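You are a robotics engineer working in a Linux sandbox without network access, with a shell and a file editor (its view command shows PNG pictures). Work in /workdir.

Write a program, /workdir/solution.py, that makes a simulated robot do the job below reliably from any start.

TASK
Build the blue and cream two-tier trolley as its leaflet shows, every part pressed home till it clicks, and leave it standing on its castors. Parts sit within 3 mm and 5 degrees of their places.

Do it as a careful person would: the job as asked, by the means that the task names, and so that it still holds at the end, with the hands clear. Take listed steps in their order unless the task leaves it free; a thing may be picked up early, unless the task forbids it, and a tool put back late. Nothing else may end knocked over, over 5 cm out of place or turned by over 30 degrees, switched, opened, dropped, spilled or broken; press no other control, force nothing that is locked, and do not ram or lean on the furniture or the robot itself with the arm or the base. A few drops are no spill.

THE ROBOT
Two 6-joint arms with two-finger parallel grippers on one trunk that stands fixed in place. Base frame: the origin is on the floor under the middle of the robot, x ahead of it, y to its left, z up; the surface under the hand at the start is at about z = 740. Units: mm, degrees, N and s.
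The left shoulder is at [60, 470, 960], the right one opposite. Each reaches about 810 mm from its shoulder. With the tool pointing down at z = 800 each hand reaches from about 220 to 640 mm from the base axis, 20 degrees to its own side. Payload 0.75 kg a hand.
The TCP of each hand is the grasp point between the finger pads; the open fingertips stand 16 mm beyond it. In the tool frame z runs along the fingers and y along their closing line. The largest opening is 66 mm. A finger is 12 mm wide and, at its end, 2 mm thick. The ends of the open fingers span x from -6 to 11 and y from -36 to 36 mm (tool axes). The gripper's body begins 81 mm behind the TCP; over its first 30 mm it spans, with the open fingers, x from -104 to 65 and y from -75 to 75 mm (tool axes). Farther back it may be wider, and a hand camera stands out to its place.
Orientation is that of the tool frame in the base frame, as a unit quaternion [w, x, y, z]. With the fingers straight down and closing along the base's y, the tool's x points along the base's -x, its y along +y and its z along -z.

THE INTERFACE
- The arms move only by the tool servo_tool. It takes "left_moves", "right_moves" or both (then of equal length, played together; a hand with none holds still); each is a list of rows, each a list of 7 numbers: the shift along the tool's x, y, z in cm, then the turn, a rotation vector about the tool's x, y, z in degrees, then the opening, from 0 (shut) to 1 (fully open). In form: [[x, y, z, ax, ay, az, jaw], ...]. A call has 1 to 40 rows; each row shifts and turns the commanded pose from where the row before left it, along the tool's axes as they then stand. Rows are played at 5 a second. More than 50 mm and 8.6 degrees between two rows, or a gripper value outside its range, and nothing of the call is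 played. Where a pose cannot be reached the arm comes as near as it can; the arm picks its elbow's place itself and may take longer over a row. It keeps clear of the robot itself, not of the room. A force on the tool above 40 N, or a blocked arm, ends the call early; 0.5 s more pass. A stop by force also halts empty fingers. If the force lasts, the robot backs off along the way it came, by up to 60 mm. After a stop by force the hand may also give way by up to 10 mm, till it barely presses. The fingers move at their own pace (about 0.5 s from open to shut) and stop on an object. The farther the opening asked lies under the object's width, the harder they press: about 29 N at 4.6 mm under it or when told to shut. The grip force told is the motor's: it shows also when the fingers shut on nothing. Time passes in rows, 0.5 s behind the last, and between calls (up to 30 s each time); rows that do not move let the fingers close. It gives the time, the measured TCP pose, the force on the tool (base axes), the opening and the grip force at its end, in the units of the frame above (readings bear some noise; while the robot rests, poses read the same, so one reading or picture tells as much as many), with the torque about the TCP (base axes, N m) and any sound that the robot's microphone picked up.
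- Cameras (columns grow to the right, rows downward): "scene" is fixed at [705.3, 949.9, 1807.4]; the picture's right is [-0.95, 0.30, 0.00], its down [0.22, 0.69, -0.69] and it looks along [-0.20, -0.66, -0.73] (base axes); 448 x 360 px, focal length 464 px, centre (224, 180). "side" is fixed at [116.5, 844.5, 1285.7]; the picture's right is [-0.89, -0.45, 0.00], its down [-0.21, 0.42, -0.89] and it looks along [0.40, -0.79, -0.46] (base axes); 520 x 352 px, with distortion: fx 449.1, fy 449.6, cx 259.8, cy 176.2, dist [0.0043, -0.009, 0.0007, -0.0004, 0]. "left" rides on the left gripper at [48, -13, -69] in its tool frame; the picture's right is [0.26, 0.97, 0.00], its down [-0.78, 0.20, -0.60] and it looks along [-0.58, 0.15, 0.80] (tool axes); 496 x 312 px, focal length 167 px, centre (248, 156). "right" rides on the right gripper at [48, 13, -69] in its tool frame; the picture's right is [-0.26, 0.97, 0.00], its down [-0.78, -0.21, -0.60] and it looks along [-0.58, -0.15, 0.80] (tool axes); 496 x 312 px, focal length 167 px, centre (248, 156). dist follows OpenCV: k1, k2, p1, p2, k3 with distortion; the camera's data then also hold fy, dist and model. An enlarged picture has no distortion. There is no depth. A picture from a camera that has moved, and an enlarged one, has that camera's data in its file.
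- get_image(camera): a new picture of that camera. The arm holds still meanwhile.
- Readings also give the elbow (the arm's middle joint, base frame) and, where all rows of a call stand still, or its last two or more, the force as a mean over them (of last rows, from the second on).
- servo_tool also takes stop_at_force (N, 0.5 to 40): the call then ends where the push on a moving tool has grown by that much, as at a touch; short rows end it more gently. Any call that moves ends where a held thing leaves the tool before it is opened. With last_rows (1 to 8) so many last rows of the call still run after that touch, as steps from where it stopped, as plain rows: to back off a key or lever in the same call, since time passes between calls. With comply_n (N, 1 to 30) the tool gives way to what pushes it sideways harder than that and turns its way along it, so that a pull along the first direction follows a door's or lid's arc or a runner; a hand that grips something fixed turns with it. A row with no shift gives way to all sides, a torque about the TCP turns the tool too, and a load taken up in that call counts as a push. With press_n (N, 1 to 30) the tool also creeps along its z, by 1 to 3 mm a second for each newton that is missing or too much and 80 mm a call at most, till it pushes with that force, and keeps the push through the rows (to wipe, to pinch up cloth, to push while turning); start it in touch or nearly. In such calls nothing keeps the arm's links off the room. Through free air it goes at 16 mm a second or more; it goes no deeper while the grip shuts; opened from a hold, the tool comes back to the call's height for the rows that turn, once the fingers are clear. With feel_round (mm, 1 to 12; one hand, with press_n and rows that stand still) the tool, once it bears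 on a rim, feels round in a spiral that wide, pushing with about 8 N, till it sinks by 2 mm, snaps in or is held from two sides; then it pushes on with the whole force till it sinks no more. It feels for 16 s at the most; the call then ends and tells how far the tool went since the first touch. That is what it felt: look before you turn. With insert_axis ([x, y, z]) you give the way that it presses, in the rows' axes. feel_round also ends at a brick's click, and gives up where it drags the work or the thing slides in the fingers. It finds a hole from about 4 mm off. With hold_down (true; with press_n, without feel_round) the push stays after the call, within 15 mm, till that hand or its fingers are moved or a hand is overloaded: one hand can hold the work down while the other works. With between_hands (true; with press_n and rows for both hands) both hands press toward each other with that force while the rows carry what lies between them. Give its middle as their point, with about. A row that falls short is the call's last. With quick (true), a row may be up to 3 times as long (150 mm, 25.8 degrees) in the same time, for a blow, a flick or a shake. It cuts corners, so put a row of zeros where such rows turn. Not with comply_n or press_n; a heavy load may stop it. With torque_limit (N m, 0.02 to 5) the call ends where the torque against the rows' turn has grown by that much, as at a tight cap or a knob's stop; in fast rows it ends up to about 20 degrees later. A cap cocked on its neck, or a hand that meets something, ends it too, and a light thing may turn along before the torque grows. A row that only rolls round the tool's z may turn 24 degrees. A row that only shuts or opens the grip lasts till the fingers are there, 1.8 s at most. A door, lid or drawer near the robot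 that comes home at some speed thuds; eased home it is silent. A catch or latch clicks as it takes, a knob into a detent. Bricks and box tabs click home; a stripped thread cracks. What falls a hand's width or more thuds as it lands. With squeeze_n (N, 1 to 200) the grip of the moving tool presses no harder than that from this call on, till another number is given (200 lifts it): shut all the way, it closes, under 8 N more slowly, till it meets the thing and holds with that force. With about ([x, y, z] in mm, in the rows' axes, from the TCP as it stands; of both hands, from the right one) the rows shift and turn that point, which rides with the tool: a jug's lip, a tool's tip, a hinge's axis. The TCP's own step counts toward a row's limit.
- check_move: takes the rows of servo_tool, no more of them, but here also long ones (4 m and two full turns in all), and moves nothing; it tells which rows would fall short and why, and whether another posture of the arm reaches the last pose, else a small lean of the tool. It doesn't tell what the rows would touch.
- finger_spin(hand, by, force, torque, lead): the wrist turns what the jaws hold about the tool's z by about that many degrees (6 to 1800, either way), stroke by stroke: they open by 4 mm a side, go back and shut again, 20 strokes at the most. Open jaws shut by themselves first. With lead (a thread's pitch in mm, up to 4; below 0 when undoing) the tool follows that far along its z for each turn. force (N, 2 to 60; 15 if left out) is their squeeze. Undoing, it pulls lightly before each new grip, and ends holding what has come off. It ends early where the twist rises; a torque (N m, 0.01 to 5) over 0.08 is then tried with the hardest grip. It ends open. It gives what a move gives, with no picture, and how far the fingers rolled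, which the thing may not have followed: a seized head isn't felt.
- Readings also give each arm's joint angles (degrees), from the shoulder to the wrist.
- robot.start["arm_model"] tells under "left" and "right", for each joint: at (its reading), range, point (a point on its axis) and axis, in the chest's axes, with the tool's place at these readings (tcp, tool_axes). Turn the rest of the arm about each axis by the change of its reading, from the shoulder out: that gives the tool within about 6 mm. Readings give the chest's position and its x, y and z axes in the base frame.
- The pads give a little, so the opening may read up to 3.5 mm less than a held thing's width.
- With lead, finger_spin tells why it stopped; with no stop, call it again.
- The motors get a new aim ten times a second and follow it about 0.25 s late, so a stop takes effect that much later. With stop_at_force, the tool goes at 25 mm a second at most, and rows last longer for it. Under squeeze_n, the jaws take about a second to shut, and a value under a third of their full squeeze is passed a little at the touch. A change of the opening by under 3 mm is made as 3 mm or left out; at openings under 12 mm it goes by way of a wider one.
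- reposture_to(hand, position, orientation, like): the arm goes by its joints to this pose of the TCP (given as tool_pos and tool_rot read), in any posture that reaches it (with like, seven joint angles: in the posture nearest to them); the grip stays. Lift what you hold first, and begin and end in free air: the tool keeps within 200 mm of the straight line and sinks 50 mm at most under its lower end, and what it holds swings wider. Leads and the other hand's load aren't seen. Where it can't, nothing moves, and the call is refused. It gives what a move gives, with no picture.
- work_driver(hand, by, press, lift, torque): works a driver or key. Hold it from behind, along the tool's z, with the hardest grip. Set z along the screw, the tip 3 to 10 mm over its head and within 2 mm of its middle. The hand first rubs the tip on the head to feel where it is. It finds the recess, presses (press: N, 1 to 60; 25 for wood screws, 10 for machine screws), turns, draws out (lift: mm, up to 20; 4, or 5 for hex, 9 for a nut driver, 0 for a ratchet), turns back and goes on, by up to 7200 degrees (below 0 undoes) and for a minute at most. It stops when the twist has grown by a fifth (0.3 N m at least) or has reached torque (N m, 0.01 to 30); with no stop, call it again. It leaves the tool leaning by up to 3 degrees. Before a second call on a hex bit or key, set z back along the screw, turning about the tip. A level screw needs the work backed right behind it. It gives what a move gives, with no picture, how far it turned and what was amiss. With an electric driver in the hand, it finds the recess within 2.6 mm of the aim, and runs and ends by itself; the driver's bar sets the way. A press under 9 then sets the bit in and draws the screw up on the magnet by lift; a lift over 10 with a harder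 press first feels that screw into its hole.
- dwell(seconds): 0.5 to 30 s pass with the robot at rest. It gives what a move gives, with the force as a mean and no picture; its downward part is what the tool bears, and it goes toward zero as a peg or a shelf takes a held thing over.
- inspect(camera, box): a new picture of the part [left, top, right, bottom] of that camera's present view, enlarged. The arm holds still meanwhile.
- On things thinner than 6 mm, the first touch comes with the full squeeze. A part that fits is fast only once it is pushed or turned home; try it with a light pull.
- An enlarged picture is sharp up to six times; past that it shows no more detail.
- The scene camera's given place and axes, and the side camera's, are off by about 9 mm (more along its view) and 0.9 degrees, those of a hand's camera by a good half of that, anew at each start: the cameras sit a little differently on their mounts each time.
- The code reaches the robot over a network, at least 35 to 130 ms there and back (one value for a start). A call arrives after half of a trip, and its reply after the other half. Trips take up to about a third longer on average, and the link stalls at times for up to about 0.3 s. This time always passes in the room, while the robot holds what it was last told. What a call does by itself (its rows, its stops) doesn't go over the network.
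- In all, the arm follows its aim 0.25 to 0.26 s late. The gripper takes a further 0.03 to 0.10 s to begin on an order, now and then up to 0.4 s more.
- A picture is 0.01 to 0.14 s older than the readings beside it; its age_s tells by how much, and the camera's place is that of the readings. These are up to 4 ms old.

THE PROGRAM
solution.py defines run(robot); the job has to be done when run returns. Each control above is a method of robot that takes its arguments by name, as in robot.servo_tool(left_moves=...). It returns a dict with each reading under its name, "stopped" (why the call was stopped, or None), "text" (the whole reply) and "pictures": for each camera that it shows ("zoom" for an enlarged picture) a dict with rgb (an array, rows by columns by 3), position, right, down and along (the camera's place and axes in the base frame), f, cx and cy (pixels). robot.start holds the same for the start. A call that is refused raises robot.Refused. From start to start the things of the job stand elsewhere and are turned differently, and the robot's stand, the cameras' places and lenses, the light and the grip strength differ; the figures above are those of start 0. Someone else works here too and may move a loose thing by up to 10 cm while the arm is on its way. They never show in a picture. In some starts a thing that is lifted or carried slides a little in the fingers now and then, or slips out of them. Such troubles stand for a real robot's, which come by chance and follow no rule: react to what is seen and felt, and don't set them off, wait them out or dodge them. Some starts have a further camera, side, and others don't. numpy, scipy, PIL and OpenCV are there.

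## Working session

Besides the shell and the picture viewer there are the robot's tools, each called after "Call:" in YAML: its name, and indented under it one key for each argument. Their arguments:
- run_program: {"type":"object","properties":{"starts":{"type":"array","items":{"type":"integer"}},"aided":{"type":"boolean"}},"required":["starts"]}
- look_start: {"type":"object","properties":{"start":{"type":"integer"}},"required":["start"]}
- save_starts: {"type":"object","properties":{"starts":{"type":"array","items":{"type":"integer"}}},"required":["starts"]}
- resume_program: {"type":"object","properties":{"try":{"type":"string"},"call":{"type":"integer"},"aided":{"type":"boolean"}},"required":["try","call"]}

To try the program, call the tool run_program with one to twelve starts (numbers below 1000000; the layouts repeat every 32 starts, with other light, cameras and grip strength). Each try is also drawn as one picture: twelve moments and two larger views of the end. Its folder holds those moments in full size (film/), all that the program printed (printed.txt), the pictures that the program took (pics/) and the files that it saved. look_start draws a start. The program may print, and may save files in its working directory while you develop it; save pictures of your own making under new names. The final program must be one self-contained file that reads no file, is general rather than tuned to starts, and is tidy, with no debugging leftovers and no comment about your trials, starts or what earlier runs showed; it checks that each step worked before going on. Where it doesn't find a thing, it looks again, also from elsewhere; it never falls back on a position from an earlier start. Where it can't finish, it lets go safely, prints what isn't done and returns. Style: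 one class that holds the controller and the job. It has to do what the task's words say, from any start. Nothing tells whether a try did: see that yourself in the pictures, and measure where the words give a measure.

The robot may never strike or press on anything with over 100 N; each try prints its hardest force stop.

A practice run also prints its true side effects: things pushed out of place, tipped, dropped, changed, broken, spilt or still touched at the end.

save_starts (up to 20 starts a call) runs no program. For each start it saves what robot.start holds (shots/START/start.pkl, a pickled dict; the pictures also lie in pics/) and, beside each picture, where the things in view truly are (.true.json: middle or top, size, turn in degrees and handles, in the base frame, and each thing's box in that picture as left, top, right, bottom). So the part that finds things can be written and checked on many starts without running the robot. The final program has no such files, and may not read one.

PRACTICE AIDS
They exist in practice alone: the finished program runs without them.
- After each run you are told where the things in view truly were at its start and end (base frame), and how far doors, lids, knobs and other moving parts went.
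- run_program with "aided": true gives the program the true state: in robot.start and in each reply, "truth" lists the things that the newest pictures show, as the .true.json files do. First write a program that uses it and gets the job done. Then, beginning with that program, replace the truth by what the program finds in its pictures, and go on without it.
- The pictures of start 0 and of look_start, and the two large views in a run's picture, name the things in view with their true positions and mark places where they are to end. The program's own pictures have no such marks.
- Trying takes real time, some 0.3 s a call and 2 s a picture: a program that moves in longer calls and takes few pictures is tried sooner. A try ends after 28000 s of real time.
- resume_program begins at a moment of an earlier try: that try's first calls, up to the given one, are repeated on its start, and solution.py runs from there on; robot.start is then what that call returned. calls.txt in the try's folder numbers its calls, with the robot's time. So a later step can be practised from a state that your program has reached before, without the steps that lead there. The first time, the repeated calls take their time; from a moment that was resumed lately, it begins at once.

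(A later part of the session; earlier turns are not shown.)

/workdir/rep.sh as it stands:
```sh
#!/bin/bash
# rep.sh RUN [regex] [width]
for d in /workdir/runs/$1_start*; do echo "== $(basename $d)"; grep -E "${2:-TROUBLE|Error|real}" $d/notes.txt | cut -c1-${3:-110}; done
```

Call:
run_program:
  starts: [181,183,184,185,186,187,188,189]

```text
start 181: the program ran to its end; ended at 1890 s after 1385 calls; force stops 0; side effects: none; picture: runs/074_start181/film.png
truly, at the start (base frame, mm): blue trolley tray middle [550.0, -90.0, 757.0], turned -90.0 degrees; blue castor middle [446.0, 118.0, 749.0], turned -76.0 degrees; blue castor middle [459.0, 367.0, 749.0], turned -118.0 degrees; blue castor middle [427.0, -142.0, 749.0], turned 37.0 degrees; blue castor middle [381.0, 84.0, 749.0], turned 4.0 degrees; cream tube middle [548.0, 282.0, 762.0], turned -77.0 degrees; cream tube middle [558.0, 238.0, 762.0], turned -77.0 degrees; cream tube middle [569.0, 194.0, 762.0], turned -77.0 degrees; cream tube middle [579.0, 151.0, 762.0], turned -77.0 degrees; cream trolley tray middle [537.0, -522.0, 757.0], turned -146.0 degrees; blue end cap middle [321.0, 111.0, 749.0], turned -172.0 degrees; blue end cap middle [431.0, 14.0, 749.0], turned 111.0 degrees; blue end cap middle [410.0, -263.0, 749.0], turned 142.0 degrees; blue end cap middle [341.0, 44.0, 749.0], turned 25.0 degrees; fourth blue castor wheel middle [353.0, 82.0, 756.0], turned to -2.8 degrees (shut 0.0, open 360.0); fourth blue castor swivel middle [359.0, 82.0, 755.0], turned to 0.3 degrees (shut 0.0, open 360.0)
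truly, at the end (base frame, mm): blue trolley tray middle [487.0, -79.0, 792.0], turned -90.0 degrees; blue castor middle [409.0, 62.0, 781.0], turned 29.0 degrees; blue castor middle [566.0, -219.0, 781.0], turned 175.0 degrees; blue castor middle [407.0, -218.0, 781.0], turned 171.0 degrees; cream tube middle [409.0, 62.0, 883.0], turned 132.0 degrees; cream tube middle [568.0, 61.0, 883.0], turned 25.0 degrees; cream tube middle [407.0, -218.0, 883.0], turned 136.0 degrees; cream tube middle [566.0, -219.0, 883.0], turned -167.0 degrees; cream trolley tray middle [487.0, -79.0, 974.0], turned -90.0 degrees; blue end cap middle [568.0, 61.0, 993.0], turned 126.0 degrees; blue end cap middle [407.0, -218.0, 993.0], turned -86.0 degrees; blue end cap middle [566.0, -219.0, 993.0], turned -122.0 degrees; blue end cap middle [409.0, 62.0, 993.0], turned -149.0 degrees; fourth blue castor swivel middle [413.0, -217.0, 760.0], turned to -18.7 degrees (shut 0.0, open 360.0); castor block middle [395.0, 220.0, 751.0], turned -90.0 degrees; fourth blue castor wheel middle [415.0, -217.0, 753.0], turned to -253.1 degrees (shut 0.0, open 360.0)
truly, parts that move: fourth blue castor wheel turns from 0 (shut) to 360 (open) degrees: -2.8 at the start, -254.2 to -2.5 on the way, -253.1 at the end; fourth blue castor swivel turns from 0 (shut) to 360 (open) degrees: 0.3 at the start, -31.5 to 0.3 on the way, -18.7 at the end; third blue castor wheel turns from 0 (shut) to 360 (open) degrees: -5.3 at the start, -127.8 to -1.6 on the way, -123.7 at the end; third blue castor swivel turns from 0 (shut) to 360 (open) degrees: -0 at the start, -13.5 to 10.3 on the way, 10.3 at the end; first blue castor swivel turns from 0 (shut) to 360 (open) degrees: 0 at the start, 0 to 77.4 on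 the way, 77.4 at the end; first blue castor wheel turns from 0 (shut) to 360 (open) degrees: -3.5 at the start, -94.1 to 415.8 on the way, 415.2 at the end; second blue castor wheel turns from 0 (shut) to 360 (open) degrees: -1.9 at the start, -93.7 to -1.5 on the way, -93.7 at the end; second blue castor swivel turns from 0 (shut) to 360 (open) degrees: 0.3 at the start, -18.4 to 1.9 on the way, -12.2 at the end
The trolley is built.

start 183: the program ran to its end; ended at 1988 s after 1376 calls; force stops 0; side effects: none; picture: runs/074_start183/film.png
truly, at the start (base frame, mm): blue trolley tray middle [501.0, 60.0, 757.0], turned -90.0 degrees; blue castor middle [448.0, 486.0, 749.0], turned 126.0 degrees; blue castor middle [286.0, 145.0, 749.0], turned 87.0 degrees; blue castor middle [363.0, 29.0, 749.0], turned 164.0 degrees; blue castor middle [650.0, 495.0, 749.0], turned 75.0 degrees; cream tube middle [535.0, 407.0, 762.0], turned -102.0 degrees; cream tube middle [525.0, 363.0, 762.0], turned -102.0 degrees; cream tube middle [516.0, 319.0, 762.0], turned -102.0 degrees; cream tube middle [506.0, 275.0, 762.0], turned -102.0 degrees; cream trolley tray middle [454.0, -335.0, 757.0], turned 88.0 degrees; blue end cap middle [365.0, 202.0, 749.0], turned 148.0 degrees; blue end cap middle [390.0, -136.0, 749.0], turned 42.0 degrees; blue end cap middle [533.0, -153.0, 749.0], turned 130.0 degrees; blue end cap middle [369.0, -44.0, 749.0], turned 80.0 degrees; second blue castor wheel middle [285.0, 116.0, 756.0], turned to -1.9 degrees (shut 0.0, open 360.0); second blue castor swivel middle [286.0, 123.0, 755.0], turned to 0.3 degrees (shut 0.0, open 360.0)
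truly, at the end (base frame, mm): blue trolley tray middle [441.0, 34.0, 792.0], turned -91.0 degrees; blue castor middle [524.0, 172.0, 781.0], turned 178.0 degrees; cream tube middle [365.0, 176.0, 883.0], turned -175.0 degrees; cream tube middle [524.0, 172.0, 883.0], turned -146.0 degrees; cream tube middle [358.0, -104.0, 883.0], turned -10.0 degrees; cream tube middle [517.0, -108.0, 883.0], turned -65.0 degrees; cream trolley tray middle [441.0, 34.0, 974.0], turned -91.0 degrees; blue end cap middle [365.0, 176.0, 993.0], turned 54.0 degrees; blue end cap middle [517.0, -108.0, 993.0], turned -69.0 degrees; blue end cap middle [358.0, -104.0, 993.0], turned 98.0 degrees; blue end cap middle [524.0, 172.0, 993.0], turned 101.0 degrees; castor block middle [345.0, 370.0, 751.0], turned -90.0 degrees; second blue castor swivel middle [363.0, 182.0, 760.0], turned to 47.9 degrees (shut 0.0, open 360.0); second blue castor wheel middle [362.0, 184.0, 753.0], turned to 603.6 degrees (shut 0.0, open 360.0); tube rest middle [521.0, 342.0, 751.0], turned -103.0 degrees
truly, parts that move: second blue castor wheel turns from 0 (shut) to 360 (open) degrees: -1.9 at the start, -81.2 to 603.6 on the way, 603.6 at the end; second blue castor swivel turns from 0 (shut) to 360 (open) degrees: 0.3 at the start, -6.4 to 51.2 on the way, 47.9 at the end; third blue castor wheel turns from 0 (shut) to 360 (open) degrees: -4.8 at the start, -91.4 to -4.8 on the way, -89.1 at the end; third blue castor swivel turns from 0 (shut) to 360 (open) degrees: -1 at the start, -5.2 to 11.1 on the way, 11.1 at the end; first blue castor wheel turns from 0 (shut) to 360 (open) degrees: -3.5 at the start, -109 to -3.3 on the way, -105.8 at the end; first blue castor swivel turns from 0 (shut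) to 360 (open) degrees: 0 at the start, -19.5 to 2.9 on the way, -19.3 at the end; fourth blue castor wheel turns from 0 (shut) to 360 (open) degrees: -2.8 at the start, -186.2 to -2.8 on the way, -180 at the end; fourth blue castor swivel turns from 0 (shut) to 360 (open) degrees: 0.3 at the start, -111.4 to 3.9 on the way, -105.6 at the end
Trouble: the load slipped out of the left hand.
The trolley is built.

start 184: the program ran to its end; ended at 3818 s after 2978 calls; force stops 0; side effects: trolley cap3 on the floor; picture: runs/074_start184/film.png
truly, at the start (base frame, mm): blue trolley tray middle [550.0, 10.0, 757.0], turned -90.0 degrees; blue castor middle [465.0, 477.0, 752.0], turned -174.0 degrees; blue castor middle [337.0, 133.0, 749.0], turned -23.0 degrees; blue castor middle [447.0, 192.0, 752.0], turned -38.0 degrees; blue castor middle [536.0, 461.0, 749.0], turned 76.0 degrees; cream tube middle [570.0, 388.0, 762.0], turned -90.0 degrees; cream tube middle [570.0, 343.0, 762.0], turned -90.0 degrees; cream tube middle [570.0, 298.0, 762.0], turned -90.0 degrees; cream tube middle [570.0, 253.0, 762.0], turned -90.0 degrees; cream trolley tray middle [490.0, -335.0, 757.0], turned 167.0 degrees; blue end cap middle [406.0, -172.0, 749.0], turned -121.0 degrees; blue end cap middle [659.0, -170.0, 749.0], turned -96.0 degrees; blue end cap middle [320.0, 89.0, 749.0], turned -104.0 degrees; blue end cap middle [495.0, -170.0, 749.0], turned -42.0 degrees; cap strip middle [370.0, -30.0, 747.0], turned -90.0 degrees; second blue castor swivel middle [317.0, 141.0, 755.0], turned to 0.0 degrees (shut 0.0, open 360.0)
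truly, at the end (base frame, mm): blue trolley tray middle [550.0, 40.0, 792.0], turned -91.0 degrees; blue castor middle [626.0, -102.0, 781.0], turned 103.0 degrees; blue castor middle [632.0, 178.0, 781.0], turned 177.0 degrees; blue castor middle [473.0, 182.0, 781.0], turned -102.0 degrees; blue castor middle [467.0, -98.0, 781.0], turned -175.0 degrees; cream tube middle [473.0, 182.0, 883.0], turned -19.0 degrees; cream tube middle [632.0, 178.0, 883.0], turned 10.0 degrees; cream tube middle [467.0, -98.0, 883.0], turned 161.0 degrees; cream tube middle [626.0, -102.0, 883.0], turned 138.0 degrees; cream trolley tray middle [550.0, 40.0, 974.0], turned 89.0 degrees; blue end cap middle [632.0, 178.0, 993.0], turned 57.0 degrees; blue end cap middle [626.0, -102.0, 993.0], turned -33.0 degrees; blue end cap middle [467.0, -98.0, 993.0], turned 135.0 degrees; castor block middle [395.0, 321.0, 751.0], turned -90.0 degrees; third blue castor swivel middle [466.0, 182.0, 760.0], turned to -457.2 degrees (shut 0.0, open 360.0); third blue castor wheel middle [464.0, 182.0, 753.0], turned to 31.7 degrees (shut 0.0, open 360.0)
truly, parts that move: second blue castor swivel turns from 0 (shut) to 360 (open) degrees: 0 at the start, -34.9 to 256.8 on the way, 148.1 at the end; second blue castor wheel turns from 0 (shut) to 360 (open) degrees: -2.9 at the start, -3091.2 to 2.2 on the way, -3091.2 at the end; third blue castor swivel turns from 0 (shut) to 360 (open) degrees: 2.1 at the start, -472 to 2.9 on the way, -457.2 at the end; third blue castor wheel turns from 0 (shut) to 360 (open) degrees: 33.1 at the start, -36.8 to 853.7 on the way, 31.7 at the end; first blue castor swivel turns from 0 (shut) to 360 (open) degrees: -3.5 at the start, -349.3 to 79.8 on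 the way, 79.8 at the end; first blue castor wheel turns from 0 (shut) to 360 (open) degrees: -4.2 at the start, -3143.7 to -4.2 on the way, -3143.7 at the end; fourth blue castor wheel turns from 0 (shut) to 360 (open) degrees: -8.3 at the start, -1954.8 to -7.7 on the way, -1906.8 at the end; fourth blue castor swivel turns from 0 (shut) to 360 (open) degrees: 0.2 at the start, -200.3 to 22.4 on the way, -182.5 at the end
Trouble: the tube isn't where it was in the fingers.
Trouble: the trolley has rolled away.
Trouble: the trolley has rolled away.
Trouble: no further cap is to be found.
Trouble: no further cap is to be found.
Trouble: the fingers met something.
Trouble: no further cap is to be found.
Trouble: no further cap is to be found.
Trouble: the fingers met something.
Trouble: the fingers met something.
Not done: cap 4, the last check.

start 185: the program ran to its end; ended at 1796 s after 1236 calls; force stops 0; side effects: none; picture: runs/074_start185/film.png
truly, at the start (base frame, mm): blue trolley tray middle [500.0, 10.0, 757.0], turned -90.0 degrees; blue castor middle [543.0, 463.0, 749.0], turned -77.0 degrees; blue castor middle [471.0, 460.0, 749.0], turned 168.0 degrees; blue castor middle [416.0, 198.0, 749.0], turned 47.0 degrees; blue castor middle [279.0, 22.0, 752.0], turned 137.0 degrees; cream tube middle [533.0, 389.0, 762.0], turned -88.0 degrees; cream tube middle [534.0, 344.0, 762.0], turned -88.0 degrees; cream tube middle [535.0, 299.0, 762.0], turned -88.0 degrees; cream tube middle [537.0, 254.0, 762.0], turned -88.0 degrees; cream trolley tray middle [527.0, -345.0, 757.0], turned -167.0 degrees; blue end cap middle [377.0, -59.0, 749.0], turned 152.0 degrees; blue end cap middle [282.0, 326.0, 749.0], turned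 174.0 degrees; blue end cap middle [277.0, 245.0, 749.0], turned 143.0 degrees; blue end cap middle [301.0, 171.0, 749.0], turned -24.0 degrees; cap strip middle [320.0, -30.0, 747.0], turned -90.0 degrees; fourth blue castor wheel middle [267.0, -4.0, 752.0], turned to 1.8 degrees (shut 0.0, open 360.0)
truly, at the end (base frame, mm): blue trolley tray middle [447.0, -1.0, 792.0], turned -94.0 degrees; blue castor middle [358.0, -135.0, 781.0], turned -171.0 degrees; cream tube middle [377.0, 145.0, 883.0], turned 167.0 degrees; cream tube middle [536.0, 134.0, 883.0], turned -149.0 degrees; cream tube middle [358.0, -135.0, 883.0], turned 78.0 degrees; cream tube middle [516.0, -146.0, 883.0], turned -131.0 degrees; cream trolley tray middle [447.0, -1.0, 974.0], turned -94.0 degrees; blue end cap middle [358.0, -135.0, 993.0], turned -15.0 degrees; blue end cap middle [536.0, 134.0, 993.0], turned 90.0 degrees; blue end cap middle [377.0, 145.0, 993.0], turned 143.0 degrees; blue end cap middle [516.0, -146.0, 993.0], turned -99.0 degrees; castor block middle [345.0, 320.0, 751.0], turned -90.0 degrees; tube rest middle [535.0, 321.0, 751.0], turned -88.0 degrees; third blue castor swivel middle [383.0, 143.0, 760.0], turned to 86.6 degrees (shut 0.0, open 360.0); third blue castor wheel middle [385.0, 142.0, 753.0], turned to -64.9 degrees (shut 0.0, open 360.0); first blue castor swivel middle [353.0, -130.0, 760.0], turned to -121.3 degrees (shut 0.0, open 360.0)
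truly, parts that move: fourth blue castor wheel turns from 0 (shut) to 360 (open) degrees: 1.8 at the start, -65.1 to 3.8 on the way, -62.7 at the end; fourth blue castor swivel turns from 0 (shut) to 360 (open) degrees: -0.5 at the start, -88.1 to -0.5 on the way, -70.5 at the end; third blue castor wheel turns from 0 (shut) to 360 (open) degrees: -1.9 at the start, -82 to -1.6 on the way, -64.9 at the end; third blue castor swivel turns from 0 (shut) to 360 (open) degrees: 0.3 at the start, -75.4 to 95.9 on the way, 86.6 at the end; second blue castor swivel turns from 0 (shut) to 360 (open) degrees: 0.3 at the start, -17.7 to 3.1 on the way, -13.3 at the end; second blue castor wheel turns from 0 (shut) to 360 (open) degrees: -1.9 at the start, -121.6 to -1.6 on the way, -118.6 at the end; first blue castor wheel turns from 0 (shut) to 360 (open) degrees: -3.5 at the start, -3.5 to 582 on the way, 574.6 at the end; first blue castor swivel turns from 0 (shut) to 360 (open) degrees: 0 at the start, -147.9 to 0 on the way, -121.3 at the end
The trolley is built.

start 186: the program ran to its end; ended at 1954 s after 1410 calls; force stops 0; side effects: none; picture: runs/074_start186/film.png
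truly, at the start (base frame, mm): blue trolley tray middle [550.0, 10.0, 757.0], turned -90.0 degrees; blue castor middle [320.0, 320.0, 752.0], turned -136.0 degrees; blue castor middle [439.0, 453.0, 749.0], turned 149.0 degrees; blue castor middle [365.0, 166.0, 749.0], turned 60.0 degrees; blue castor middle [465.0, 261.0, 749.0], turned 59.0 degrees; cream tube middle [657.0, 420.0, 762.0], turned -94.0 degrees; cream tube middle [654.0, 375.0, 762.0], turned -94.0 degrees; cream tube middle [651.0, 330.0, 762.0], turned -94.0 degrees; cream tube middle [648.0, 285.0, 762.0], turned -94.0 degrees; cream trolley tray middle [506.0, -368.0, 757.0], turned -121.0 degrees; blue end cap middle [614.0, 184.0, 749.0], turned 177.0 degrees; blue end cap middle [500.0, 201.0, 749.0], turned -167.0 degrees; blue end cap middle [426.0, -70.0, 749.0], turned -15.0 degrees; blue end cap middle [313.0, -82.0, 749.0], turned 8.0 degrees; cap strip middle [370.0, -30.0, 747.0], turned -90.0 degrees; third blue castor wheel middle [351.0, 142.0, 756.0], turned to -1.9 degrees (shut 0.0, open 360.0)
truly, at the end (base frame, mm): blue trolley tray middle [506.0, 19.0, 792.0], turned -91.0 degrees; blue castor middle [424.0, -119.0, 781.0], turned 112.0 degrees; blue castor middle [583.0, -122.0, 781.0], turned 166.0 degrees; blue castor middle [588.0, 158.0, 781.0], turned 179.0 degrees; blue castor middle [429.0, 161.0, 781.0], turned 164.0 degrees; cream tube middle [429.0, 161.0, 883.0], turned -31.0 degrees; cream tube middle [588.0, 158.0, 883.0], turned 33.0 degrees; cream tube middle [424.0, -119.0, 883.0], turned 165.0 degrees; cream tube middle [583.0, -122.0, 883.0], turned -162.0 degrees; cream trolley tray middle [506.0, 19.0, 974.0], turned -91.0 degrees; blue end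 cap middle [588.0, 158.0, 993.0], turned 113.0 degrees; blue end cap middle [429.0, 161.0, 993.0], turned 71.0 degrees; blue end cap middle [583.0, -122.0, 993.0], turned -99.0 degrees; blue end cap middle [424.0, -119.0, 993.0], turned -170.0 degrees; castor block middle [395.0, 320.0, 751.0], turned -90.0 degrees; fourth blue castor swivel middle [435.0, 158.0, 760.0], turned to 8.6 degrees (shut 0.0, open 360.0)
truly, parts that move: third blue castor wheel turns from 0 (shut) to 360 (open) degrees: -1.9 at the start, -80.7 to 24.6 on the way, -5.7 at the end; third blue castor swivel turns from 0 (shut) to 360 (open) degrees: 0.3 at the start, -9.7 to 12.7 on the way, 12.7 at the end; first blue castor swivel turns from 0 (shut) to 360 (open) degrees: 0.1 at the start, -85.1 to 1 on the way, -75.7 at the end; fourth blue castor wheel turns from 0 (shut) to 360 (open) degrees: -12.1 at the start, -199.6 to -11.7 on the way, -199.6 at the end; fourth blue castor swivel turns from 0 (shut) to 360 (open) degrees: -0 at the start, -32 to 8.8 on the way, 8.6 at the end; first blue castor wheel turns from 0 (shut) to 360 (open) degrees: 17.8 at the start, -157.7 to 28.6 on the way, -153.3 at the end; second blue castor wheel turns from 0 (shut) to 360 (open) degrees: -1.9 at the start, -72.5 to -1.4 on the way, -44.3 at the end; second blue castor swivel turns from 0 (shut) to 360 (open) degrees: 0.3 at the start, -33 to 0.3 on the way, -23.5 at the end
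Trouble: the tube slipped or met something.
The trolley is built.

start 187: the program ran to its end; ended at 2397 s after 1760 calls; force stops 0; side effects: none; picture: runs/074_start187/film.png
truly, at the start (base frame, mm): blue trolley tray middle [600.0, -40.0, 757.0], turned -90.0 degrees; blue castor middle [361.0, 260.0, 752.0], turned -165.0 degrees; blue castor middle [456.0, 94.0, 749.0], turned 45.0 degrees; blue castor middle [562.0, 152.0, 749.0], turned -102.0 degrees; cream tube middle [648.0, 345.0, 762.0], turned -114.0 degrees; cream tube middle [630.0, 304.0, 762.0], turned -114.0 degrees; cream tube middle [611.0, 263.0, 762.0], turned -114.0 degrees; cream tube middle [592.0, 222.0, 762.0], turned -114.0 degrees; cream trolley tray middle [572.0, -433.0, 757.0], turned 18.0 degrees; blue end cap middle [385.0, 47.0, 749.0], turned 174.0 degrees; blue end cap middle [541.0, -223.0, 749.0], turned 151.0 degrees; blue end cap middle [479.0, -63.0, 749.0], turned 135.0 degrees; blue end cap middle [585.0, -243.0, 749.0], turned -64.0 degrees; cap strip middle [420.0, -80.0, 747.0], turned -90.0 degrees; third blue castor wheel middle [436.0, 74.0, 756.0], turned to -1.9 degrees (shut 0.0, open 360.0); third blue castor swivel middle [441.0, 79.0, 755.0], turned to 0.3 degrees (shut 0.0, open 360.0)
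truly, at the end (base frame, mm): blue trolley tray middle [550.0, -23.0, 792.0], turned -87.0 degrees; blue castor middle [636.0, -159.0, 781.0], turned -119.0 degrees; blue castor middle [465.0, 114.0, 781.0], turned -28.0 degrees; cream tube middle [465.0, 114.0, 883.0], turned 134.0 degrees; cream tube middle [623.0, 121.0, 883.0], turned 31.0 degrees; cream tube middle [477.0, -166.0, 883.0], turned 154.0 degrees; cream tube middle [636.0, -159.0, 883.0], turned 132.0 degrees; cream trolley tray middle [550.0, -23.0, 974.0], turned 93.0 degrees; blue end cap middle [624.0, 120.0, 995.0], turned 159.0 degrees; blue end cap middle [542.0, -272.0, 749.0], turned 10.0 degrees; blue end cap middle [523.0, 376.0, 749.0], turned 171.0 degrees; blue end cap middle [636.0, -159.0, 993.0], turned -53.0 degrees; castor block middle [445.0, 270.0, 751.0], turned -90.0 degrees
truly, parts that move: third blue castor wheel turns from 0 (shut) to 360 (open) degrees: -1.9 at the start, -80.9 to 28.7 on the way, -63.6 at the end; third blue castor swivel turns from 0 (shut) to 360 (open) degrees: 0.3 at the start, -2.6 to 21.5 on the way, 21.3 at the end; second blue castor wheel turns from 0 (shut) to 360 (open) degrees: 0.4 at the start, -73.1 to 7.9 on the way, -26.9 at the end; second blue castor swivel turns from 0 (shut) to 360 (open) degrees: -0.3 at the start, -1.7 to 71.4 on the way, 55.8 at the end; fourth blue castor swivel turns from 0 (shut) to 360 (open) degrees: 0.3 at the start, -0.5 to 149.6 on the way, 144.9 at the end; fourth blue castor wheel turns from 0 (shut) to 360 (open) degrees: -2.8 at the start, -248.5 to -2.8 on the way, -248.5 at the end; first blue castor wheel turns from 0 (shut) to 360 (open) degrees: -3.5 at the start, -234.6 to 11.6 on the way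, -234.6 at the end; first blue castor swivel turns from 0 (shut) to 360 (open) degrees: 0 at the start, -181.2 to 5.3 on the way, -177.9 at the end
Trouble: the tubes' tops can't be reached.
Trouble: a place to press can't be reached.
Trouble: a place to press can't be reached.
Trouble: a place to press can't be reached.
Trouble: a place to press can't be reached.
Trouble: a place to press can't be reached.
Trouble: a place to press can't be reached.
Trouble: a place to press can't be reached.
Not done: cap 2, cap 3, cap 4, the last check.

start 188: the program ran to its end; ended at 2029 s after 1472 calls; force stops 0; side effects: none; picture: runs/074_start188/film.png
truly, at the start (base frame, mm): blue trolley tray middle [450.0, -90.0, 757.0], turned -90.0 degrees; blue castor middle [303.0, 60.0, 749.0], turned -145.0 degrees; blue castor middle [292.0, 374.0, 749.0], turned -64.0 degrees; blue castor middle [331.0, 43.0, 752.0], turned 126.0 degrees; blue castor middle [369.0, 114.0, 749.0], turned -22.0 degrees; cream tube middle [512.0, 315.0, 762.0], turned -94.0 degrees; cream tube middle [509.0, 270.0, 762.0], turned -94.0 degrees; cream tube middle [505.0, 226.0, 762.0], turned -94.0 degrees; cream tube middle [502.0, 181.0, 762.0], turned -94.0 degrees; cream trolley tray middle [427.0, -487.0, 757.0], turned 134.0 degrees; blue end cap middle [356.0, 155.0, 749.0], turned -23.0 degrees; blue end cap middle [337.0, -286.0, 749.0], turned 18.0 degrees; blue end cap middle [565.0, -60.0, 749.0], turned -5.0 degrees; blue end cap middle [522.0, -289.0, 749.0], turned 170.0 degrees; fourth blue castor wheel middle [343.0, 125.0, 756.0], turned to -2.8 degrees (shut 0.0, open 360.0); first blue castor wheel middle [327.0, 74.0, 756.0], turned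 to -11.0 degrees (shut 0.0, open 360.0)
truly, at the end (base frame, mm): blue trolley tray middle [393.0, -75.0, 792.0], turned -88.0 degrees; blue castor middle [318.0, -217.0, 781.0], turned 34.0 degrees; cream tube middle [309.0, 63.0, 883.0], turned 169.0 degrees; cream tube middle [468.0, 68.0, 883.0], turned -147.0 degrees; cream tube middle [318.0, -217.0, 883.0], turned -159.0 degrees; cream tube middle [477.0, -212.0, 883.0], turned 159.0 degrees; cream trolley tray middle [393.0, -75.0, 974.0], turned -88.0 degrees; blue end cap middle [309.0, 63.0, 993.0], turned -178.0 degrees; blue end cap middle [476.0, -212.0, 993.0], turned 99.0 degrees; blue end cap middle [468.0, 67.0, 993.0], turned 99.0 degrees; blue end cap middle [318.0, -217.0, 993.0], turned 86.0 degrees; first blue castor swivel middle [324.0, -218.0, 760.0], turned to -142.3 degrees (shut 0.0, open 360.0); first blue castor wheel middle [326.0, -218.0, 753.0], turned to -209.1 degrees (shut 0.0, open 360.0); castor block middle [295.0, 220.0, 751.0], turned -90.0 degrees; second blue castor swivel middle [483.0, -213.0, 759.0], turned to -16.8 degrees (shut 0.0, open 360.0); second blue castor wheel middle [485.0, -213.0, 753.0], turned to -106.3 degrees (shut 0.0, open 360.0)
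truly, parts that move: fourth blue castor wheel turns from 0 (shut) to 360 (open) degrees: -2.8 at the start, -107 to 636.6 on the way, 633.6 at the end; first blue castor wheel turns from 0 (shut) to 360 (open) degrees: -11 at the start, -209.1 to -7.1 on the way, -209.1 at the end; first blue castor swivel turns from 0 (shut) to 360 (open) degrees: -2.3 at the start, -162.5 to -1.7 on the way, -142.3 at the end; second blue castor wheel turns from 0 (shut) to 360 (open) degrees: -2.9 at the start, -106.3 to -1.9 on the way, -106.3 at the end; third blue castor wheel turns from 0 (shut) to 360 (open) degrees: 3 at the start, -73.3 to 18.5 on the way, -73.3 at the end; third blue castor swivel turns from 0 (shut) to 360 (open) degrees: 0.2 at the start, -75.7 to 0.2 on the way, -48.7 at the end; fourth blue castor swivel turns from 0 (shut) to 360 (open) degrees: 0.3 at the start, -121.7 to 2.6 on the way, -121.7 at the end; second blue castor swivel turns from 0 (shut) to 360 (open) degrees: 0 at the start, -27.5 to 0 on the way, -16.8 at the end
The trolley is built.

start 189: the program ran to its end; ended at 2134 s after 1528 calls; force stops 0; side effects: none; picture: runs/074_start189/film.png
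truly, at the start (base frame, mm): blue trolley tray middle [500.0, -40.0, 757.0], turned -90.0 degrees; blue castor middle [435.0, 264.0, 747.0], turned -67.0 degrees; blue castor middle [411.0, 157.0, 752.0], turned 134.0 degrees; blue castor middle [397.0, 421.0, 749.0], turned 162.0 degrees; blue castor middle [370.0, -110.0, 749.0], turned 84.0 degrees; cream tube middle [520.0, 336.0, 762.0], turned -91.0 degrees; cream tube middle [520.0, 291.0, 762.0], turned -91.0 degrees; cream tube middle [522.0, 244.0, 762.0], turned -91.0 degrees; cream tube middle [518.0, 201.0, 762.0], turned -91.0 degrees; cream trolley tray middle [448.0, -388.0, 757.0], turned 122.0 degrees; blue end cap middle [618.0, -12.0, 749.0], turned 76.0 degrees; blue end cap middle [372.0, 58.0, 749.0], turned -63.0 degrees; blue end cap middle [531.0, 143.0, 749.0], turned 68.0 degrees; blue end cap middle [349.0, 108.0, 749.0], turned 74.0 degrees; first blue castor wheel middle [414.0, 248.0, 759.0], turned to 27.2 degrees (shut 0.0, open 360.0); fourth blue castor wheel middle [368.0, -138.0, 756.0], turned to -2.8 degrees (shut 0.0, open 360.0)
truly, at the end (base frame, mm): blue trolley tray middle [448.0, -23.0, 792.0], turned -84.0 degrees; blue castor middle [354.0, 108.0, 781.0], turned 35.0 degrees; blue castor middle [384.0, -171.0, 781.0], turned 114.0 degrees; blue castor middle [542.0, -154.0, 781.0], turned -174.0 degrees; blue castor middle [512.0, 125.0, 781.0], turned -174.0 degrees; cream tube middle [354.0, 108.0, 883.0], turned 158.0 degrees; cream tube middle [512.0, 125.0, 883.0], turned 172.0 degrees; cream tube middle [384.0, -171.0, 883.0], turned 172.0 degrees; cream tube middle [542.0, -154.0, 883.0], turned -134.0 degrees; cream trolley tray middle [448.0,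 -23.0, 974.0], turned -84.0 degrees; blue end cap middle [384.0, -171.0, 993.0], turned -83.0 degrees; blue end cap middle [542.0, -154.0, 993.0], turned -71.0 degrees; blue end cap middle [354.0, 108.0, 993.0], turned -108.0 degrees; blue end cap middle [512.0, 125.0, 993.0], turned 60.0 degrees; castor block middle [345.0, 270.0, 751.0], turned -90.0 degrees; second blue castor swivel middle [390.0, -168.0, 760.0], turned to -86.2 degrees (shut 0.0, open 360.0)
truly, parts that move: first blue castor wheel turns from 0 (shut) to 360 (open) degrees: 27.2 at the start, 26.4 to 804.6 on the way, 803.2 at the end; fourth blue castor wheel turns from 0 (shut) to 360 (open) degrees: -2.8 at the start, -90.1 to -2.5 on the way, -85.8 at the end; second blue castor wheel turns from 0 (shut) to 360 (open) degrees: 16.4 at the start, -151.8 to 19.3 on the way, -141.2 at the end; second blue castor swivel turns from 0 (shut) to 360 (open) degrees: -2.2 at the start, -92 to -2.2 on the way, -86.2 at the end; fourth blue castor swivel turns from 0 (shut) to 360 (open) degrees: 0.3 at the start, -3.3 to 25.1 on the way, 25.1 at the end; third blue castor swivel turns from 0 (shut) to 360 (open) degrees: 0 at the start, -22.3 to 3.2 on the way, -13 at the end; third blue castor wheel turns from 0 (shut) to 360 (open) degrees: -2.9 at the start, -91.1 to -2.4 on the way, -83.5 at the end; first blue castor swivel turns from 0 (shut) to 360 (open) degrees: -0.3 at the start, -1.4 to 38.8 on the way, -0.4 at the end
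Trouble: the tube isn't where it was in the fingers.
The trolley is built.
```

```bash
cd /workdir; ./rep.sh 074 "stands in|\] press |TROUBLE|thud|pop" 130 | grep -v "^ " | head -120
```

```text
== 074_start181
[1074 t1480 v186] press 40.0 90.0 18.76 [-45.58  30.7   68.48   2.12  41.29  82.09]
[1080 t1489 v186] press 20.0 90.0 10.81 [33.69 23.25 73.96  0.25 63.41 81.61]
[1143 t1573 v195] stands in [-0.38  0.79 -6.73]
[1149 t1582 v196] press 30.0 270.0 16.0 [ 27.95  23.64  67.86  -6.72  59.24 -82.09]
[1219 t1673 v205] stands in [ 0.98 -0.76 -6.01]
[1226 t1684 v206] press 40.0 90.0 38.17 [-35.83  36.42  50.17  -6.9   53.58  96.02]
[1285 t1764 v215] stands in [-0.1   0.49 -7.96]
[1292 t1774 v216] press 0.0 270.0 2.85 [35.92 16.02 73.96 -2.36 90.49  4.63]
[1350 t1854 v225] stands in [-0.13  0.82 -7.37]
[1357 t1864 v226] press 20.0 90.0 12.29 [-49.5   21.08  68.3   -0.73  71.04  81.  ]
== 074_start183
[512 t734 v101] TROUBLE the load slipped out of the left hand
[1075 t1565 v199] press 10.0 270.0 10.69 [-40.98  28.21  63.93   0.62  79.01 -90.41]
[1083 t1578 v199] press 20.0 270.0 13.26 [ 44.68  28.1   65.71   4.14  67.08 -83.74]
[1149 t1672 v208] stands in [ 0.1   0.71 -7.09]
[1156 t1682 v209] press 30.0 90.0 17.46 [33.38 24.71 65.77  9.39 60.4  83.61]
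[1217 t1770 v218] stands in [ 0.14  1.27 -8.51]
[1223 t1778 v219] press 30.0 270.0 14.56 [-30.06  19.87  73.63  -5.42  58.18 -77.58]
[1281 t1860 v228] stands in [-0.15  1.58 -7.59]
[1288 t1869 v229] press 10.0 270.0 7.21 [ 49.57  15.27  75.37   1.28  81.6  -58.99]
[1348 t1955 v238] stands in [-1.41  1.02 -8.73]
[1354 t1964 v239] press 0.0 270.0 2.75 [-43.68  14.31  76.34   0.45  90.49   6.91]
== 074_start184
[820 t1127 v146] TROUBLE the tube isn't where it was in the fingers
[1004 t1370 v181] TROUBLE the trolley has rolled away
[1024 t1397 v184] TEXT ['heard: thud']
[1025 t1398 v184] TEXT ['heard: thud']
[1330 t1813 v240] press 30.0 270.0 14.95 [-40.33  25.91  72.96   2.86  53.03 -89.51]
[1333 t1819 v240] press 30.0 270.0 14.71 [ 41.66  24.52  74.77   0.23  49.11 -88.44]
[1433 t1950 v256] stands in [ 0.72 -1.02 -7.11]
[1439 t1958 v257] press 40.0 90.0 18.73 [29.94 23.45 72.09 10.48 43.72 75.22]
[1497 t2036 v266] stands in [ 0.86  1.37 -8.35]
[1504 t2044 v267] press 40.0 270.0 18.92 [-30.19  25.95  68.41  -6.02  48.23 -75.53]
[1565 t2135 v277] TROUBLE the trolley has rolled away
[1713 t2331 v307] stands in [-0.47  1.71 -6.54]
[1719 t2339 v308] press 10.0 270.0 12.11 [ 44.19  20.76  67.22  -2.98  81.26 -66.06]
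[1879 t2512 v350] TROUBLE no further cap is to be found Traceback (most recent call last):
[2166 t2869 v423] TROUBLE no further cap is to be found Traceback (most recent call last):
[2246 t2964 v444] TROUBLE the fingers met something
[2461 t3198 v506] TROUBLE no further cap is to be found Traceback (most recent call last):
[2748 t3557 v579] TROUBLE no further cap is to be found Traceback (most recent call last):
[2872 t3713 v610] TROUBLE the fingers met something
[2952 t3812 v631] TROUBLE the fingers met something
== 074_start185
[939 t1393 v168] press 20.0 90.0 11.24 [-43.86  24.56  71.6    0.39  63.23  87.4 ]
[947 t1406 v168] press 20.0 270.0 11.48 [ 44.91  25.32  70.52  -2.56  67.11 -82.99]
[1011 t1496 v177] stands in [-0.98 -1.21 -9.17]
[1017 t1505 v178] press 30.0 90.0 14.7 [32.84 21.23 71.56  3.38 60.3  83.16]
[1128 t1661 v195] stands in [-1.73  1.03 -7.85]
[1134 t1669 v196] press 0.0 90.0 6.11 [47.1  19.95 67.98 -0.43 94.92 -1.38]
[1197 t1758 v205] stands in [ 0.   -0.66 -6.99]
[1204 t1769 v206] press 0.0 90.0 4.31 [-45.59  19.32  68.76  -0.85  91.27   6.01]
== 074_start186
[850 t1203 v153] TROUBLE the tube slipped or met something
[1105 t1552 v201] press 30.0 270.0 14.8 [-38.85  26.12  72.37   1.06  51.13 -89.54]
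[1108 t1558 v201] press 30.0 270.0 15.5 [ 41.48  28.99  67.79  -1.43  52.54 -83.99]
[1166 t1638 v210] stands in [ 0.96  0.17 -6.71]
[1173 t1649 v211] press 40.0 270.0 20.99 [ 30.82  28.01  64.94   7.52  46.97 -98.29]
[1237 t1734 v220] stands in [-0.02  0.72 -8.6 ]
[1243 t1743 v221] press 40.0 270.0 20.46 [-28.6   27.84  65.14  -8.15  47.7  -75.54]
[1307 t1829 v230] stands in [-0.69 -0.7  -6.28]
[1314 t1839 v231] press 20.0 270.0 10.9 [ 44.53  14.64  78.54  -2.21  66.21 -80.91]
[1376 t1924 v240] stands in [ 1.32 -1.44 -7.01]
[1383 t1932 v241] press 10.0 270.0 7.56 [-38.9   17.75  71.95  -1.55  80.62 -69.76]
== 074_start187
[1075 t1552 v187] TROUBLE the tubes' tops can't be reached
[1175 t1691 v207] press 40.0 270.0 19.8 [-38.32  33.32  64.71   0.24  45.86 -89.02]
[1180 t1700 v207] press 30.0 270.0 17.7 [ 34.52  31.51  63.44   4.53  55.55 -93.96]
[1246 t1789 v216] stands in [ 1.29  0.63 -7.87]
[1253 t1800 v217] press 40.0 90.0 29.35 [ 29.28  33.5   55.64  -6.24  51.71 104.49]
[1316 t1884 v226] stands in [ 0.51 -1.02 -7.29]
[1323 t1894 v227] TROUBLE a place to press can't be reached
[1396 t1978 v248] TROUBLE a place to press can't be reached
[1467 t2062 v269] TROUBLE a place to press can't be reached
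[1538 t2145 v290] TROUBLE a place to press can't be reached
[1609 t2228 v311] TROUBLE a place to press can't be reached
[1681 t2313 v332] TROUBLE a place to press can't be reached
[1752 t2394 v353] TROUBLE a place to press can't be reached
== 074_start188
[1164 t1619 v206] press 30.0 270.0 14.88 [-52.35  23.93  76.26  -1.8   51.41 -82.64]
[1172 t1632 v206] press 0.0 90.0 3.06 [39.46 20.27 75.74  4.34 83.54 -9.82]
[1235 t1717 v215] stands in [ 0.26  2.47 -6.61]
[1241 t1725 v216] press 10.0 270.0 7.86 [ 30.14  18.08  71.21   2.45  80.47 -78.99]
[1303 t1808 v225] stands in [ 0.72 -0.29 -9.05]
[1310 t1819 v226] press 30.0 90.0 17.33 [-46.35  25.08  65.83   6.86  60.45  80.21]
[1374 t1906 v235] stands in [-0.67  2.37 -7.17]
[1380 t1914 v236] press 0.0 270.0 2.31 [40.94  0.9  93.93  4.34 84.72 -8.33]
[1439 t1996 v245] stands in [ 0.18 -0.51 -7.07]
[1447 t2008 v246] press 10.0 270.0 7.91 [-57.32  18.08  71.87  -0.52  82.11 -69.55]
== 074_start189
[940 t1334 v161] TROUBLE the tube isn't where it was in the fingers
[1205 t1706 v209] press 20.0 90.0 14.54 [-44.92  29.95  62.79  -0.99  68.26  81.81]
[1213 t1719 v209] press 20.0 270.0 11.02 [ 41.26  22.3   75.32  -0.05  63.47 -88.58]
[1282 t1813 v221] stands in [ 0.53 -0.78 -7.2 ]
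[1288 t1822 v222] press 30.0 90.0 14.81 [29.31 20.99 71.88  6.73 58.8  77.32]
[1350 t1908 v231] stands in [ 1.26  0.23 -6.55]
[1357 t1918 v232] press 40.0 270.0 18.59 [-33.95  20.85  76.16  -7.96  44.12 -84.42]
[1419 t2003 v241] stands in [ 0.77  0.59 -7.37]
[1426 t2013 v242] press 0.0 270.0 3.75 [41.67 18.25 70.5   0.46 92.33 -8.33]
[1487 t2096 v251] stands in [ 0.74 -1.19 -7.67]
[1494 t2107 v252] press 10.0 90.0 7.28 [-52.14  15.26  75.46   2.36  81.8   54.6 ]
```

```bash
cd /workdir; grep -n "MARK" runs/074_start184/notes.txt | tr '\n' ' '; echo; awk '/MARK pressing it home/{f=1} f' runs/074_start184/notes.txt | grep -v REFUSED | cut -c1-150 | head -120
```

```text
21:[114 t129 v35] MARK finding the parts 0 45:[214 t275 v49] MARK castor 1 1 68:[312 t415 v63] MARK castor 2 2 108:[493 t664 v96] MARK making room 2 138:[603 t819 v111] MARK castor 3 3 157:[671 t913 v121] MARK castor 4 4 176:[772 t1063 v137] MARK turning over 4 223:[950 t1293 v175] MARK tube 1 5 273:[1151 t1560 v211] MARK tube 2 6 287:[1200 t1628 v220] MARK tube 3 7 301:[1250 t1697 v229] MARK tube 4 8 324:[1326 t1808 v239] MARK the cream tray 8 330:[1347 t1838 v240] MARK pressing it home 9 353:[1447 t1971 v257] MARK cap 1 10 370:[1512 t2058 v267] MARK cap 2 11 411:[1732 t2358 v308] MARK cap 3 12 
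[1347 t1838 v240] MARK pressing it home 9
[1351 t1844 v241] tray cream 109 [503.84  -0.53 960.12] [-0. -0.  1.] 88.04
[1372 t1866 v247] examine cap True 1.84 [ 589.58 -230.09  749.81] [-0.83  0.55  0.07] [-0.55 -0.83 -0.1 ]
[1372 t1866 v247] grasps [ 589.58 -230.09  749.81] right [('right', 'cap', 27), ('right', 'lump', 87)]
[1376 t1870 v248] last look cap 0.76 0.97 27.98 [  24.24   56.65   56.18    4.75   60.59 -124.45]
[1383 t1880 v248] took cap [16.4]
[1383 t1880 v248] lift [0, 0, 0]
[1384 t1882 v248] lay [ 511.  -270.   746.2] 140.0 -59.9 [  26.71   42.36   84.89   -3.87   49.57 -110.75]
[1400 t1902 v251] examine cap True 1.85 [ 512.76 -269.95  749.93] [-0.75  0.66 -0.02] [-0.66 -0.75 -0.03]
[1404 t1907 v252] last look cap 0.8 0.98 40.84 [ 35.99  39.79  97.09 -45.53  38.46 114.31]
[1407 t1913 v252] took cap [16.4]
[1407 t1913 v252] lift [0, 0, 0]
[1408 t1915 v252] insert cap 3 6 18.16 [15.61 40.87 58.62 63.97 70.61 88.56]
[1413 t1922 v253] tray cream 106 [503.79  -0.59 960.35] [-0. -0.  1.] 88.08
[1420 t1931 v255] watch cap 2 0.69 [-1.46  1.2  -1.14] [0.  2.7 0. ]
[1425 t1941 v255] hooked [-1.89 -3.76 -7.76] 16.4
[1427 t1943 v255] push 3 [0, 0] [-0.32 -0.    0.78] [[2.4, 0.9, 7.2]]
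[1432 t1948 v256] tray cream 110 [502.23  -2.07 960.39] [-0. -0.  1.] 87.37
[1433 t1950 v256] stands in [ 0.72 -1.02 -7.11]
[1438 t1956 v257] tray cream 110 [502.06  -2.   960.19] [-0.  0.  1.] 87.4
[1439 t1958 v257] press 40.0 90.0 18.73 [29.94 23.45 72.09 10.48 43.72 75.22]
[1445 t1966 v257] TEXT ['heard: snap']
[1445 t1968 v257] push 9 [0, 0] [-1.59  0.02 -0.2 ] [[1.3, 1.6, 10.4]]
[1447 t1971 v257] MARK cap 1 10
[1450 t1973 v258] tray cream 118 [500.45  -1.68 960.15] [-0. -0.  1.] 87.44
[1460 t1984 v261] examine cap True 1.78 [468.83 436.5  749.4 ] [-0.51 -0.86  0.01] [ 0.86 -0.51 -0.06]
[1464 t1988 v262] last look cap 0.79 0.98 27.31 [ -17.23   31.34  113.54   45.7    38.99 -111.12]
[1470 t1998 v262] took cap [16.4]
[1470 t1998 v262] lift [0, 0, 0]
[1471 t2000 v262] insert cap 1 18 16.38 [-15.45  43.59  56.21 -64.48  73.7  -86.41]
[1476 t2007 v263] tray cream 115 [500.63  -1.92 960.04] [-0.01  0.    1.  ] 87.51
[1483 t2016 v265] watch cap 2 0.57 [-1.1 -1.3 -0.8] [ 0. -0.  0.]
[1489 t2027 v265] hooked [-2.17  3.4  -8.79] 16.4
[1491 t2029 v265] push 3 [0, 0] [-0.61 -0.06 -0.08] [[-3.8, 1.0, 4.7]]
[1496 t2034 v266] tray cream 111 [498.18  -0.75 959.83] [-0.  0.  1.] 88.03
[1497 t2036 v266] stands in [ 0.86  1.37 -8.35]
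[1503 t2042 v267] tray cream 105 [498.4   -0.25 960.39] [-0. -0.  1.] 88.02
[1504 t2044 v267] press 40.0 270.0 18.92 [-30.19  25.95  68.41  -6.02  48.23 -75.53]
[1510 t2053 v267] TEXT ['heard: snap']
[1510 t2054 v267] push 9 [0, 0] [-0.67  1.84  0.33] [[0.8, -0.6, 9.9]]
[1512 t2058 v267] MARK cap 2 11
[1515 t2060 v268] tray cream 112 [498.34   0.47 960.34] [-0. -0.  1.] 88.55
[1527 t2076 v271] examine cap True 1.81 [321.97  86.8  749.68] [0.27 0.96 0.05] [-0.94  0.27 -0.2 ]
[1527 t2076 v271] grasps [321.97  86.8  749.68] right [('left', 'cap', 6), ('left', 'lump', 68), ('right', 'cap', 12), ('right', 'lump', 78)]
[1532 t2082 v272] last look cap 0.76 0.98 12.09 [ 63.68  52.7   67.89   9.41  33.46 -17.22]
[1536 t2089 v272] took cap [16.4]
[1536 t2089 v272] lift [0, 0, 0]
[1537 t2091 v272] lay [ 461.  -260.   746.2] -40.0 -44.88 [ 37.29  36.47 100.47 -30.79  40.96 100.46]
[1553 t2114 v275] examine cap True 1.9 [ 462.2  -259.25  749.55] [ 0.88 -0.48  0.02] [0.48 0.88 0.  ]
[1557 t2120 v276] last look cap 0.72 0.79 24.38 [17.91 52.82 70.44 22.53 77.83 37.51]
[1559 t2125 v276] took cap [16.4]
[1559 t2125 v276] lift [0, 0, 0]
[1560 t2127 v276] insert cap 2 9 14.96 [  23.92   36.69   62.83   55.34  101.14 -109.99]
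[1565 t2135 v277] tray cream 100 [483.66  50.1  960.2 ] [-0. -0.  1.] 83.89
[1565 t2135 v277] TROUBLE the trolley has rolled away
[1568 t2140 v277] lay [ 411.  -280.   746.2] 40.0 -47.41 [31.58 51.44 73.99 -3.53 84.39 -7.32]
[1579 t2158 v278] tray cream 88 [483.41  50.   960.23] [-0. -0.  1.] 83.92
[1628 t2216 v291] capped 0 2 -0.99
[1634 t2222 v293] capped 1 2 0.74
[1641 t2231 v295] capped 2 2 -0.93
[1647 t2237 v297] capped 3 2 0.75
[1651 t2242 v298] tray cream 102 [483.87  49.58 960.53] [-0.01 -0.    1.  ] 83.97
[1652 t2245 v298] roll to [483.89  49.58 958.1 ] [510.    0.  958.1] 18.98
[1661 t2258 v298] took wall [1.6]
[1667 t2270 v299] tray cream 104 [511.91   2.11 960.46] [-0. -0.  1.] 90.22
[1677 t2281 v302] examine cap True 1.91 [ 410.89 -280.1   749.54] [ 0.77  0.64 -0.01] [-0.64  0.77  0.01]
[1682 t2286 v303] last look cap 0.83 0.98 29.59 [31.09 46.55 81.56 -2.71 75.08 -7.24]
[1689 t2296 v303] took cap [16.4]
[1689 t2296 v303] lift [0, 0, 0]
[1690 t2299 v303] insert cap 2 22 18.54 [ 64.23  28.25  82.1  -64.66  83.51 110.16]
[1695 t2306 v304] tray cream 103 [511.76   2.06 960.43] [-0. -0.  1.] 90.21
[1702 t2314 v306] watch cap 2 0.68 [ 0.33  1.   -1.54] [-0.  -4.2 -0. ]
[1705 t2322 v306] hooked [-3.76 -1.15 -7.92] 16.4
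[1707 t2324 v306] push 3 [0, 0] [ 0.14 -0.29  0.74] [[2.2, 3.9, 8.4]]
[1712 t2329 v307] tray cream 105 [509.83  -1.61 960.15] [-0.  0.  1.] 89.78
[1713 t2331 v307] stands in [-0.47  1.71 -6.54]
[1718 t2336 v308] tray cream 99 [509.68  -1.3  959.86] [-0. -0.  1.] 89.84
[1719 t2339 v308] press 10.0 270.0 12.11 [ 44.19  20.76  67.22  -2.98  81.26 -66.06]
[1730 t2353 v308] TEXT ['heard: snap']
[1730 t2354 v308] push 9 [0, 0] [-0.14 -1.44 -0.78] [[-1.5, -1.3, 8.8]]
[1732 t2358 v308] MARK cap 3 12
[1735 t2361 v309] tray cream 109 [508.41  -2.45 959.92] [-0.  0.  1.] 89.46
[1879 t2512 v350] TROUBLE no further cap is to be found Traceback (most recent call last):
  File "/workdir/main.py", line 2585, in persist
    step(*arguments)
    ~~~~^^^^^^^^^^^^
  File "/workdir/main.py", line 2527, in fit_cap
    self.place_cap(corner)
    ~~~~~~~~~~~~~~^^^^^^^^
  File "/workdir/main.py", line 2514, in place_cap
    name = self.find("cap", owner)
  File "/workdir/main.py", line 1678, in find
    raise LookupError(f"no further {kind} is to be found")
LookupError: no further cap is to be found

[1885 t2520 v351] tray cream 123 [508.77  -2.24 960.11] [-0. -0.  1.] 89.45
[1930 t2570 v364] capped 0 2 -1.0
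[1936 t2575 v366] capped 1 2 0.71
[1943 t2584 v368] capped 2 2 0.8
[1949 t2590 v370] capped 3 2 0.72
[1952 t2593 v371] tray cream 111 [508.86  -2.32 960.03] [-0. -0.  1.] 89.43
[1953 t2595 v371] roll to [508.87  -2.31 958.1 ] [ 570.  -340.   958.1] 22.91
[1962 t2609 v371] took wall [1.6]
[1970 t2636 v372] tray cream 101 [ 567.45 -339.48  960.01] [-0. -0.  1.] 90.39
[2002 t2670 v381] tray cream 108 [ 567.56 -339.6   960.12] [-0. -0.  1.] 90.39
[2003 t2672 v381] roll to [ 567.56 -339.6   958.1 ] [510.    0.  958.1] 21.88
[2012 t2685 v381] took wall [1.6]
[2020 t2713 v382] tray cream 113 [507.61  -0.21 960.13] [-0.  0.  1.] 90.7
[2166 t2869 v423] TROUBLE no further cap is to be found Traceback (most recent call last):
  File "/workdir/main.py", line 2585, in persist
    step(*arguments)
    ~~~~^^^^^^^^^^^^
  File "/workdir/main.py", line 2527, in fit_cap
    self.place_cap(corner)
    ~~~~~~~~~~~~~~^^^^^^^^
  File "/workdir/main.py", line 2514, in place_cap
    name = self.find("cap", owner)
  File "/workdir/main.py", line 1678, in find
    raise LookupError(f"no further {kind} is to be found")
LookupError: no further cap is to be found
```

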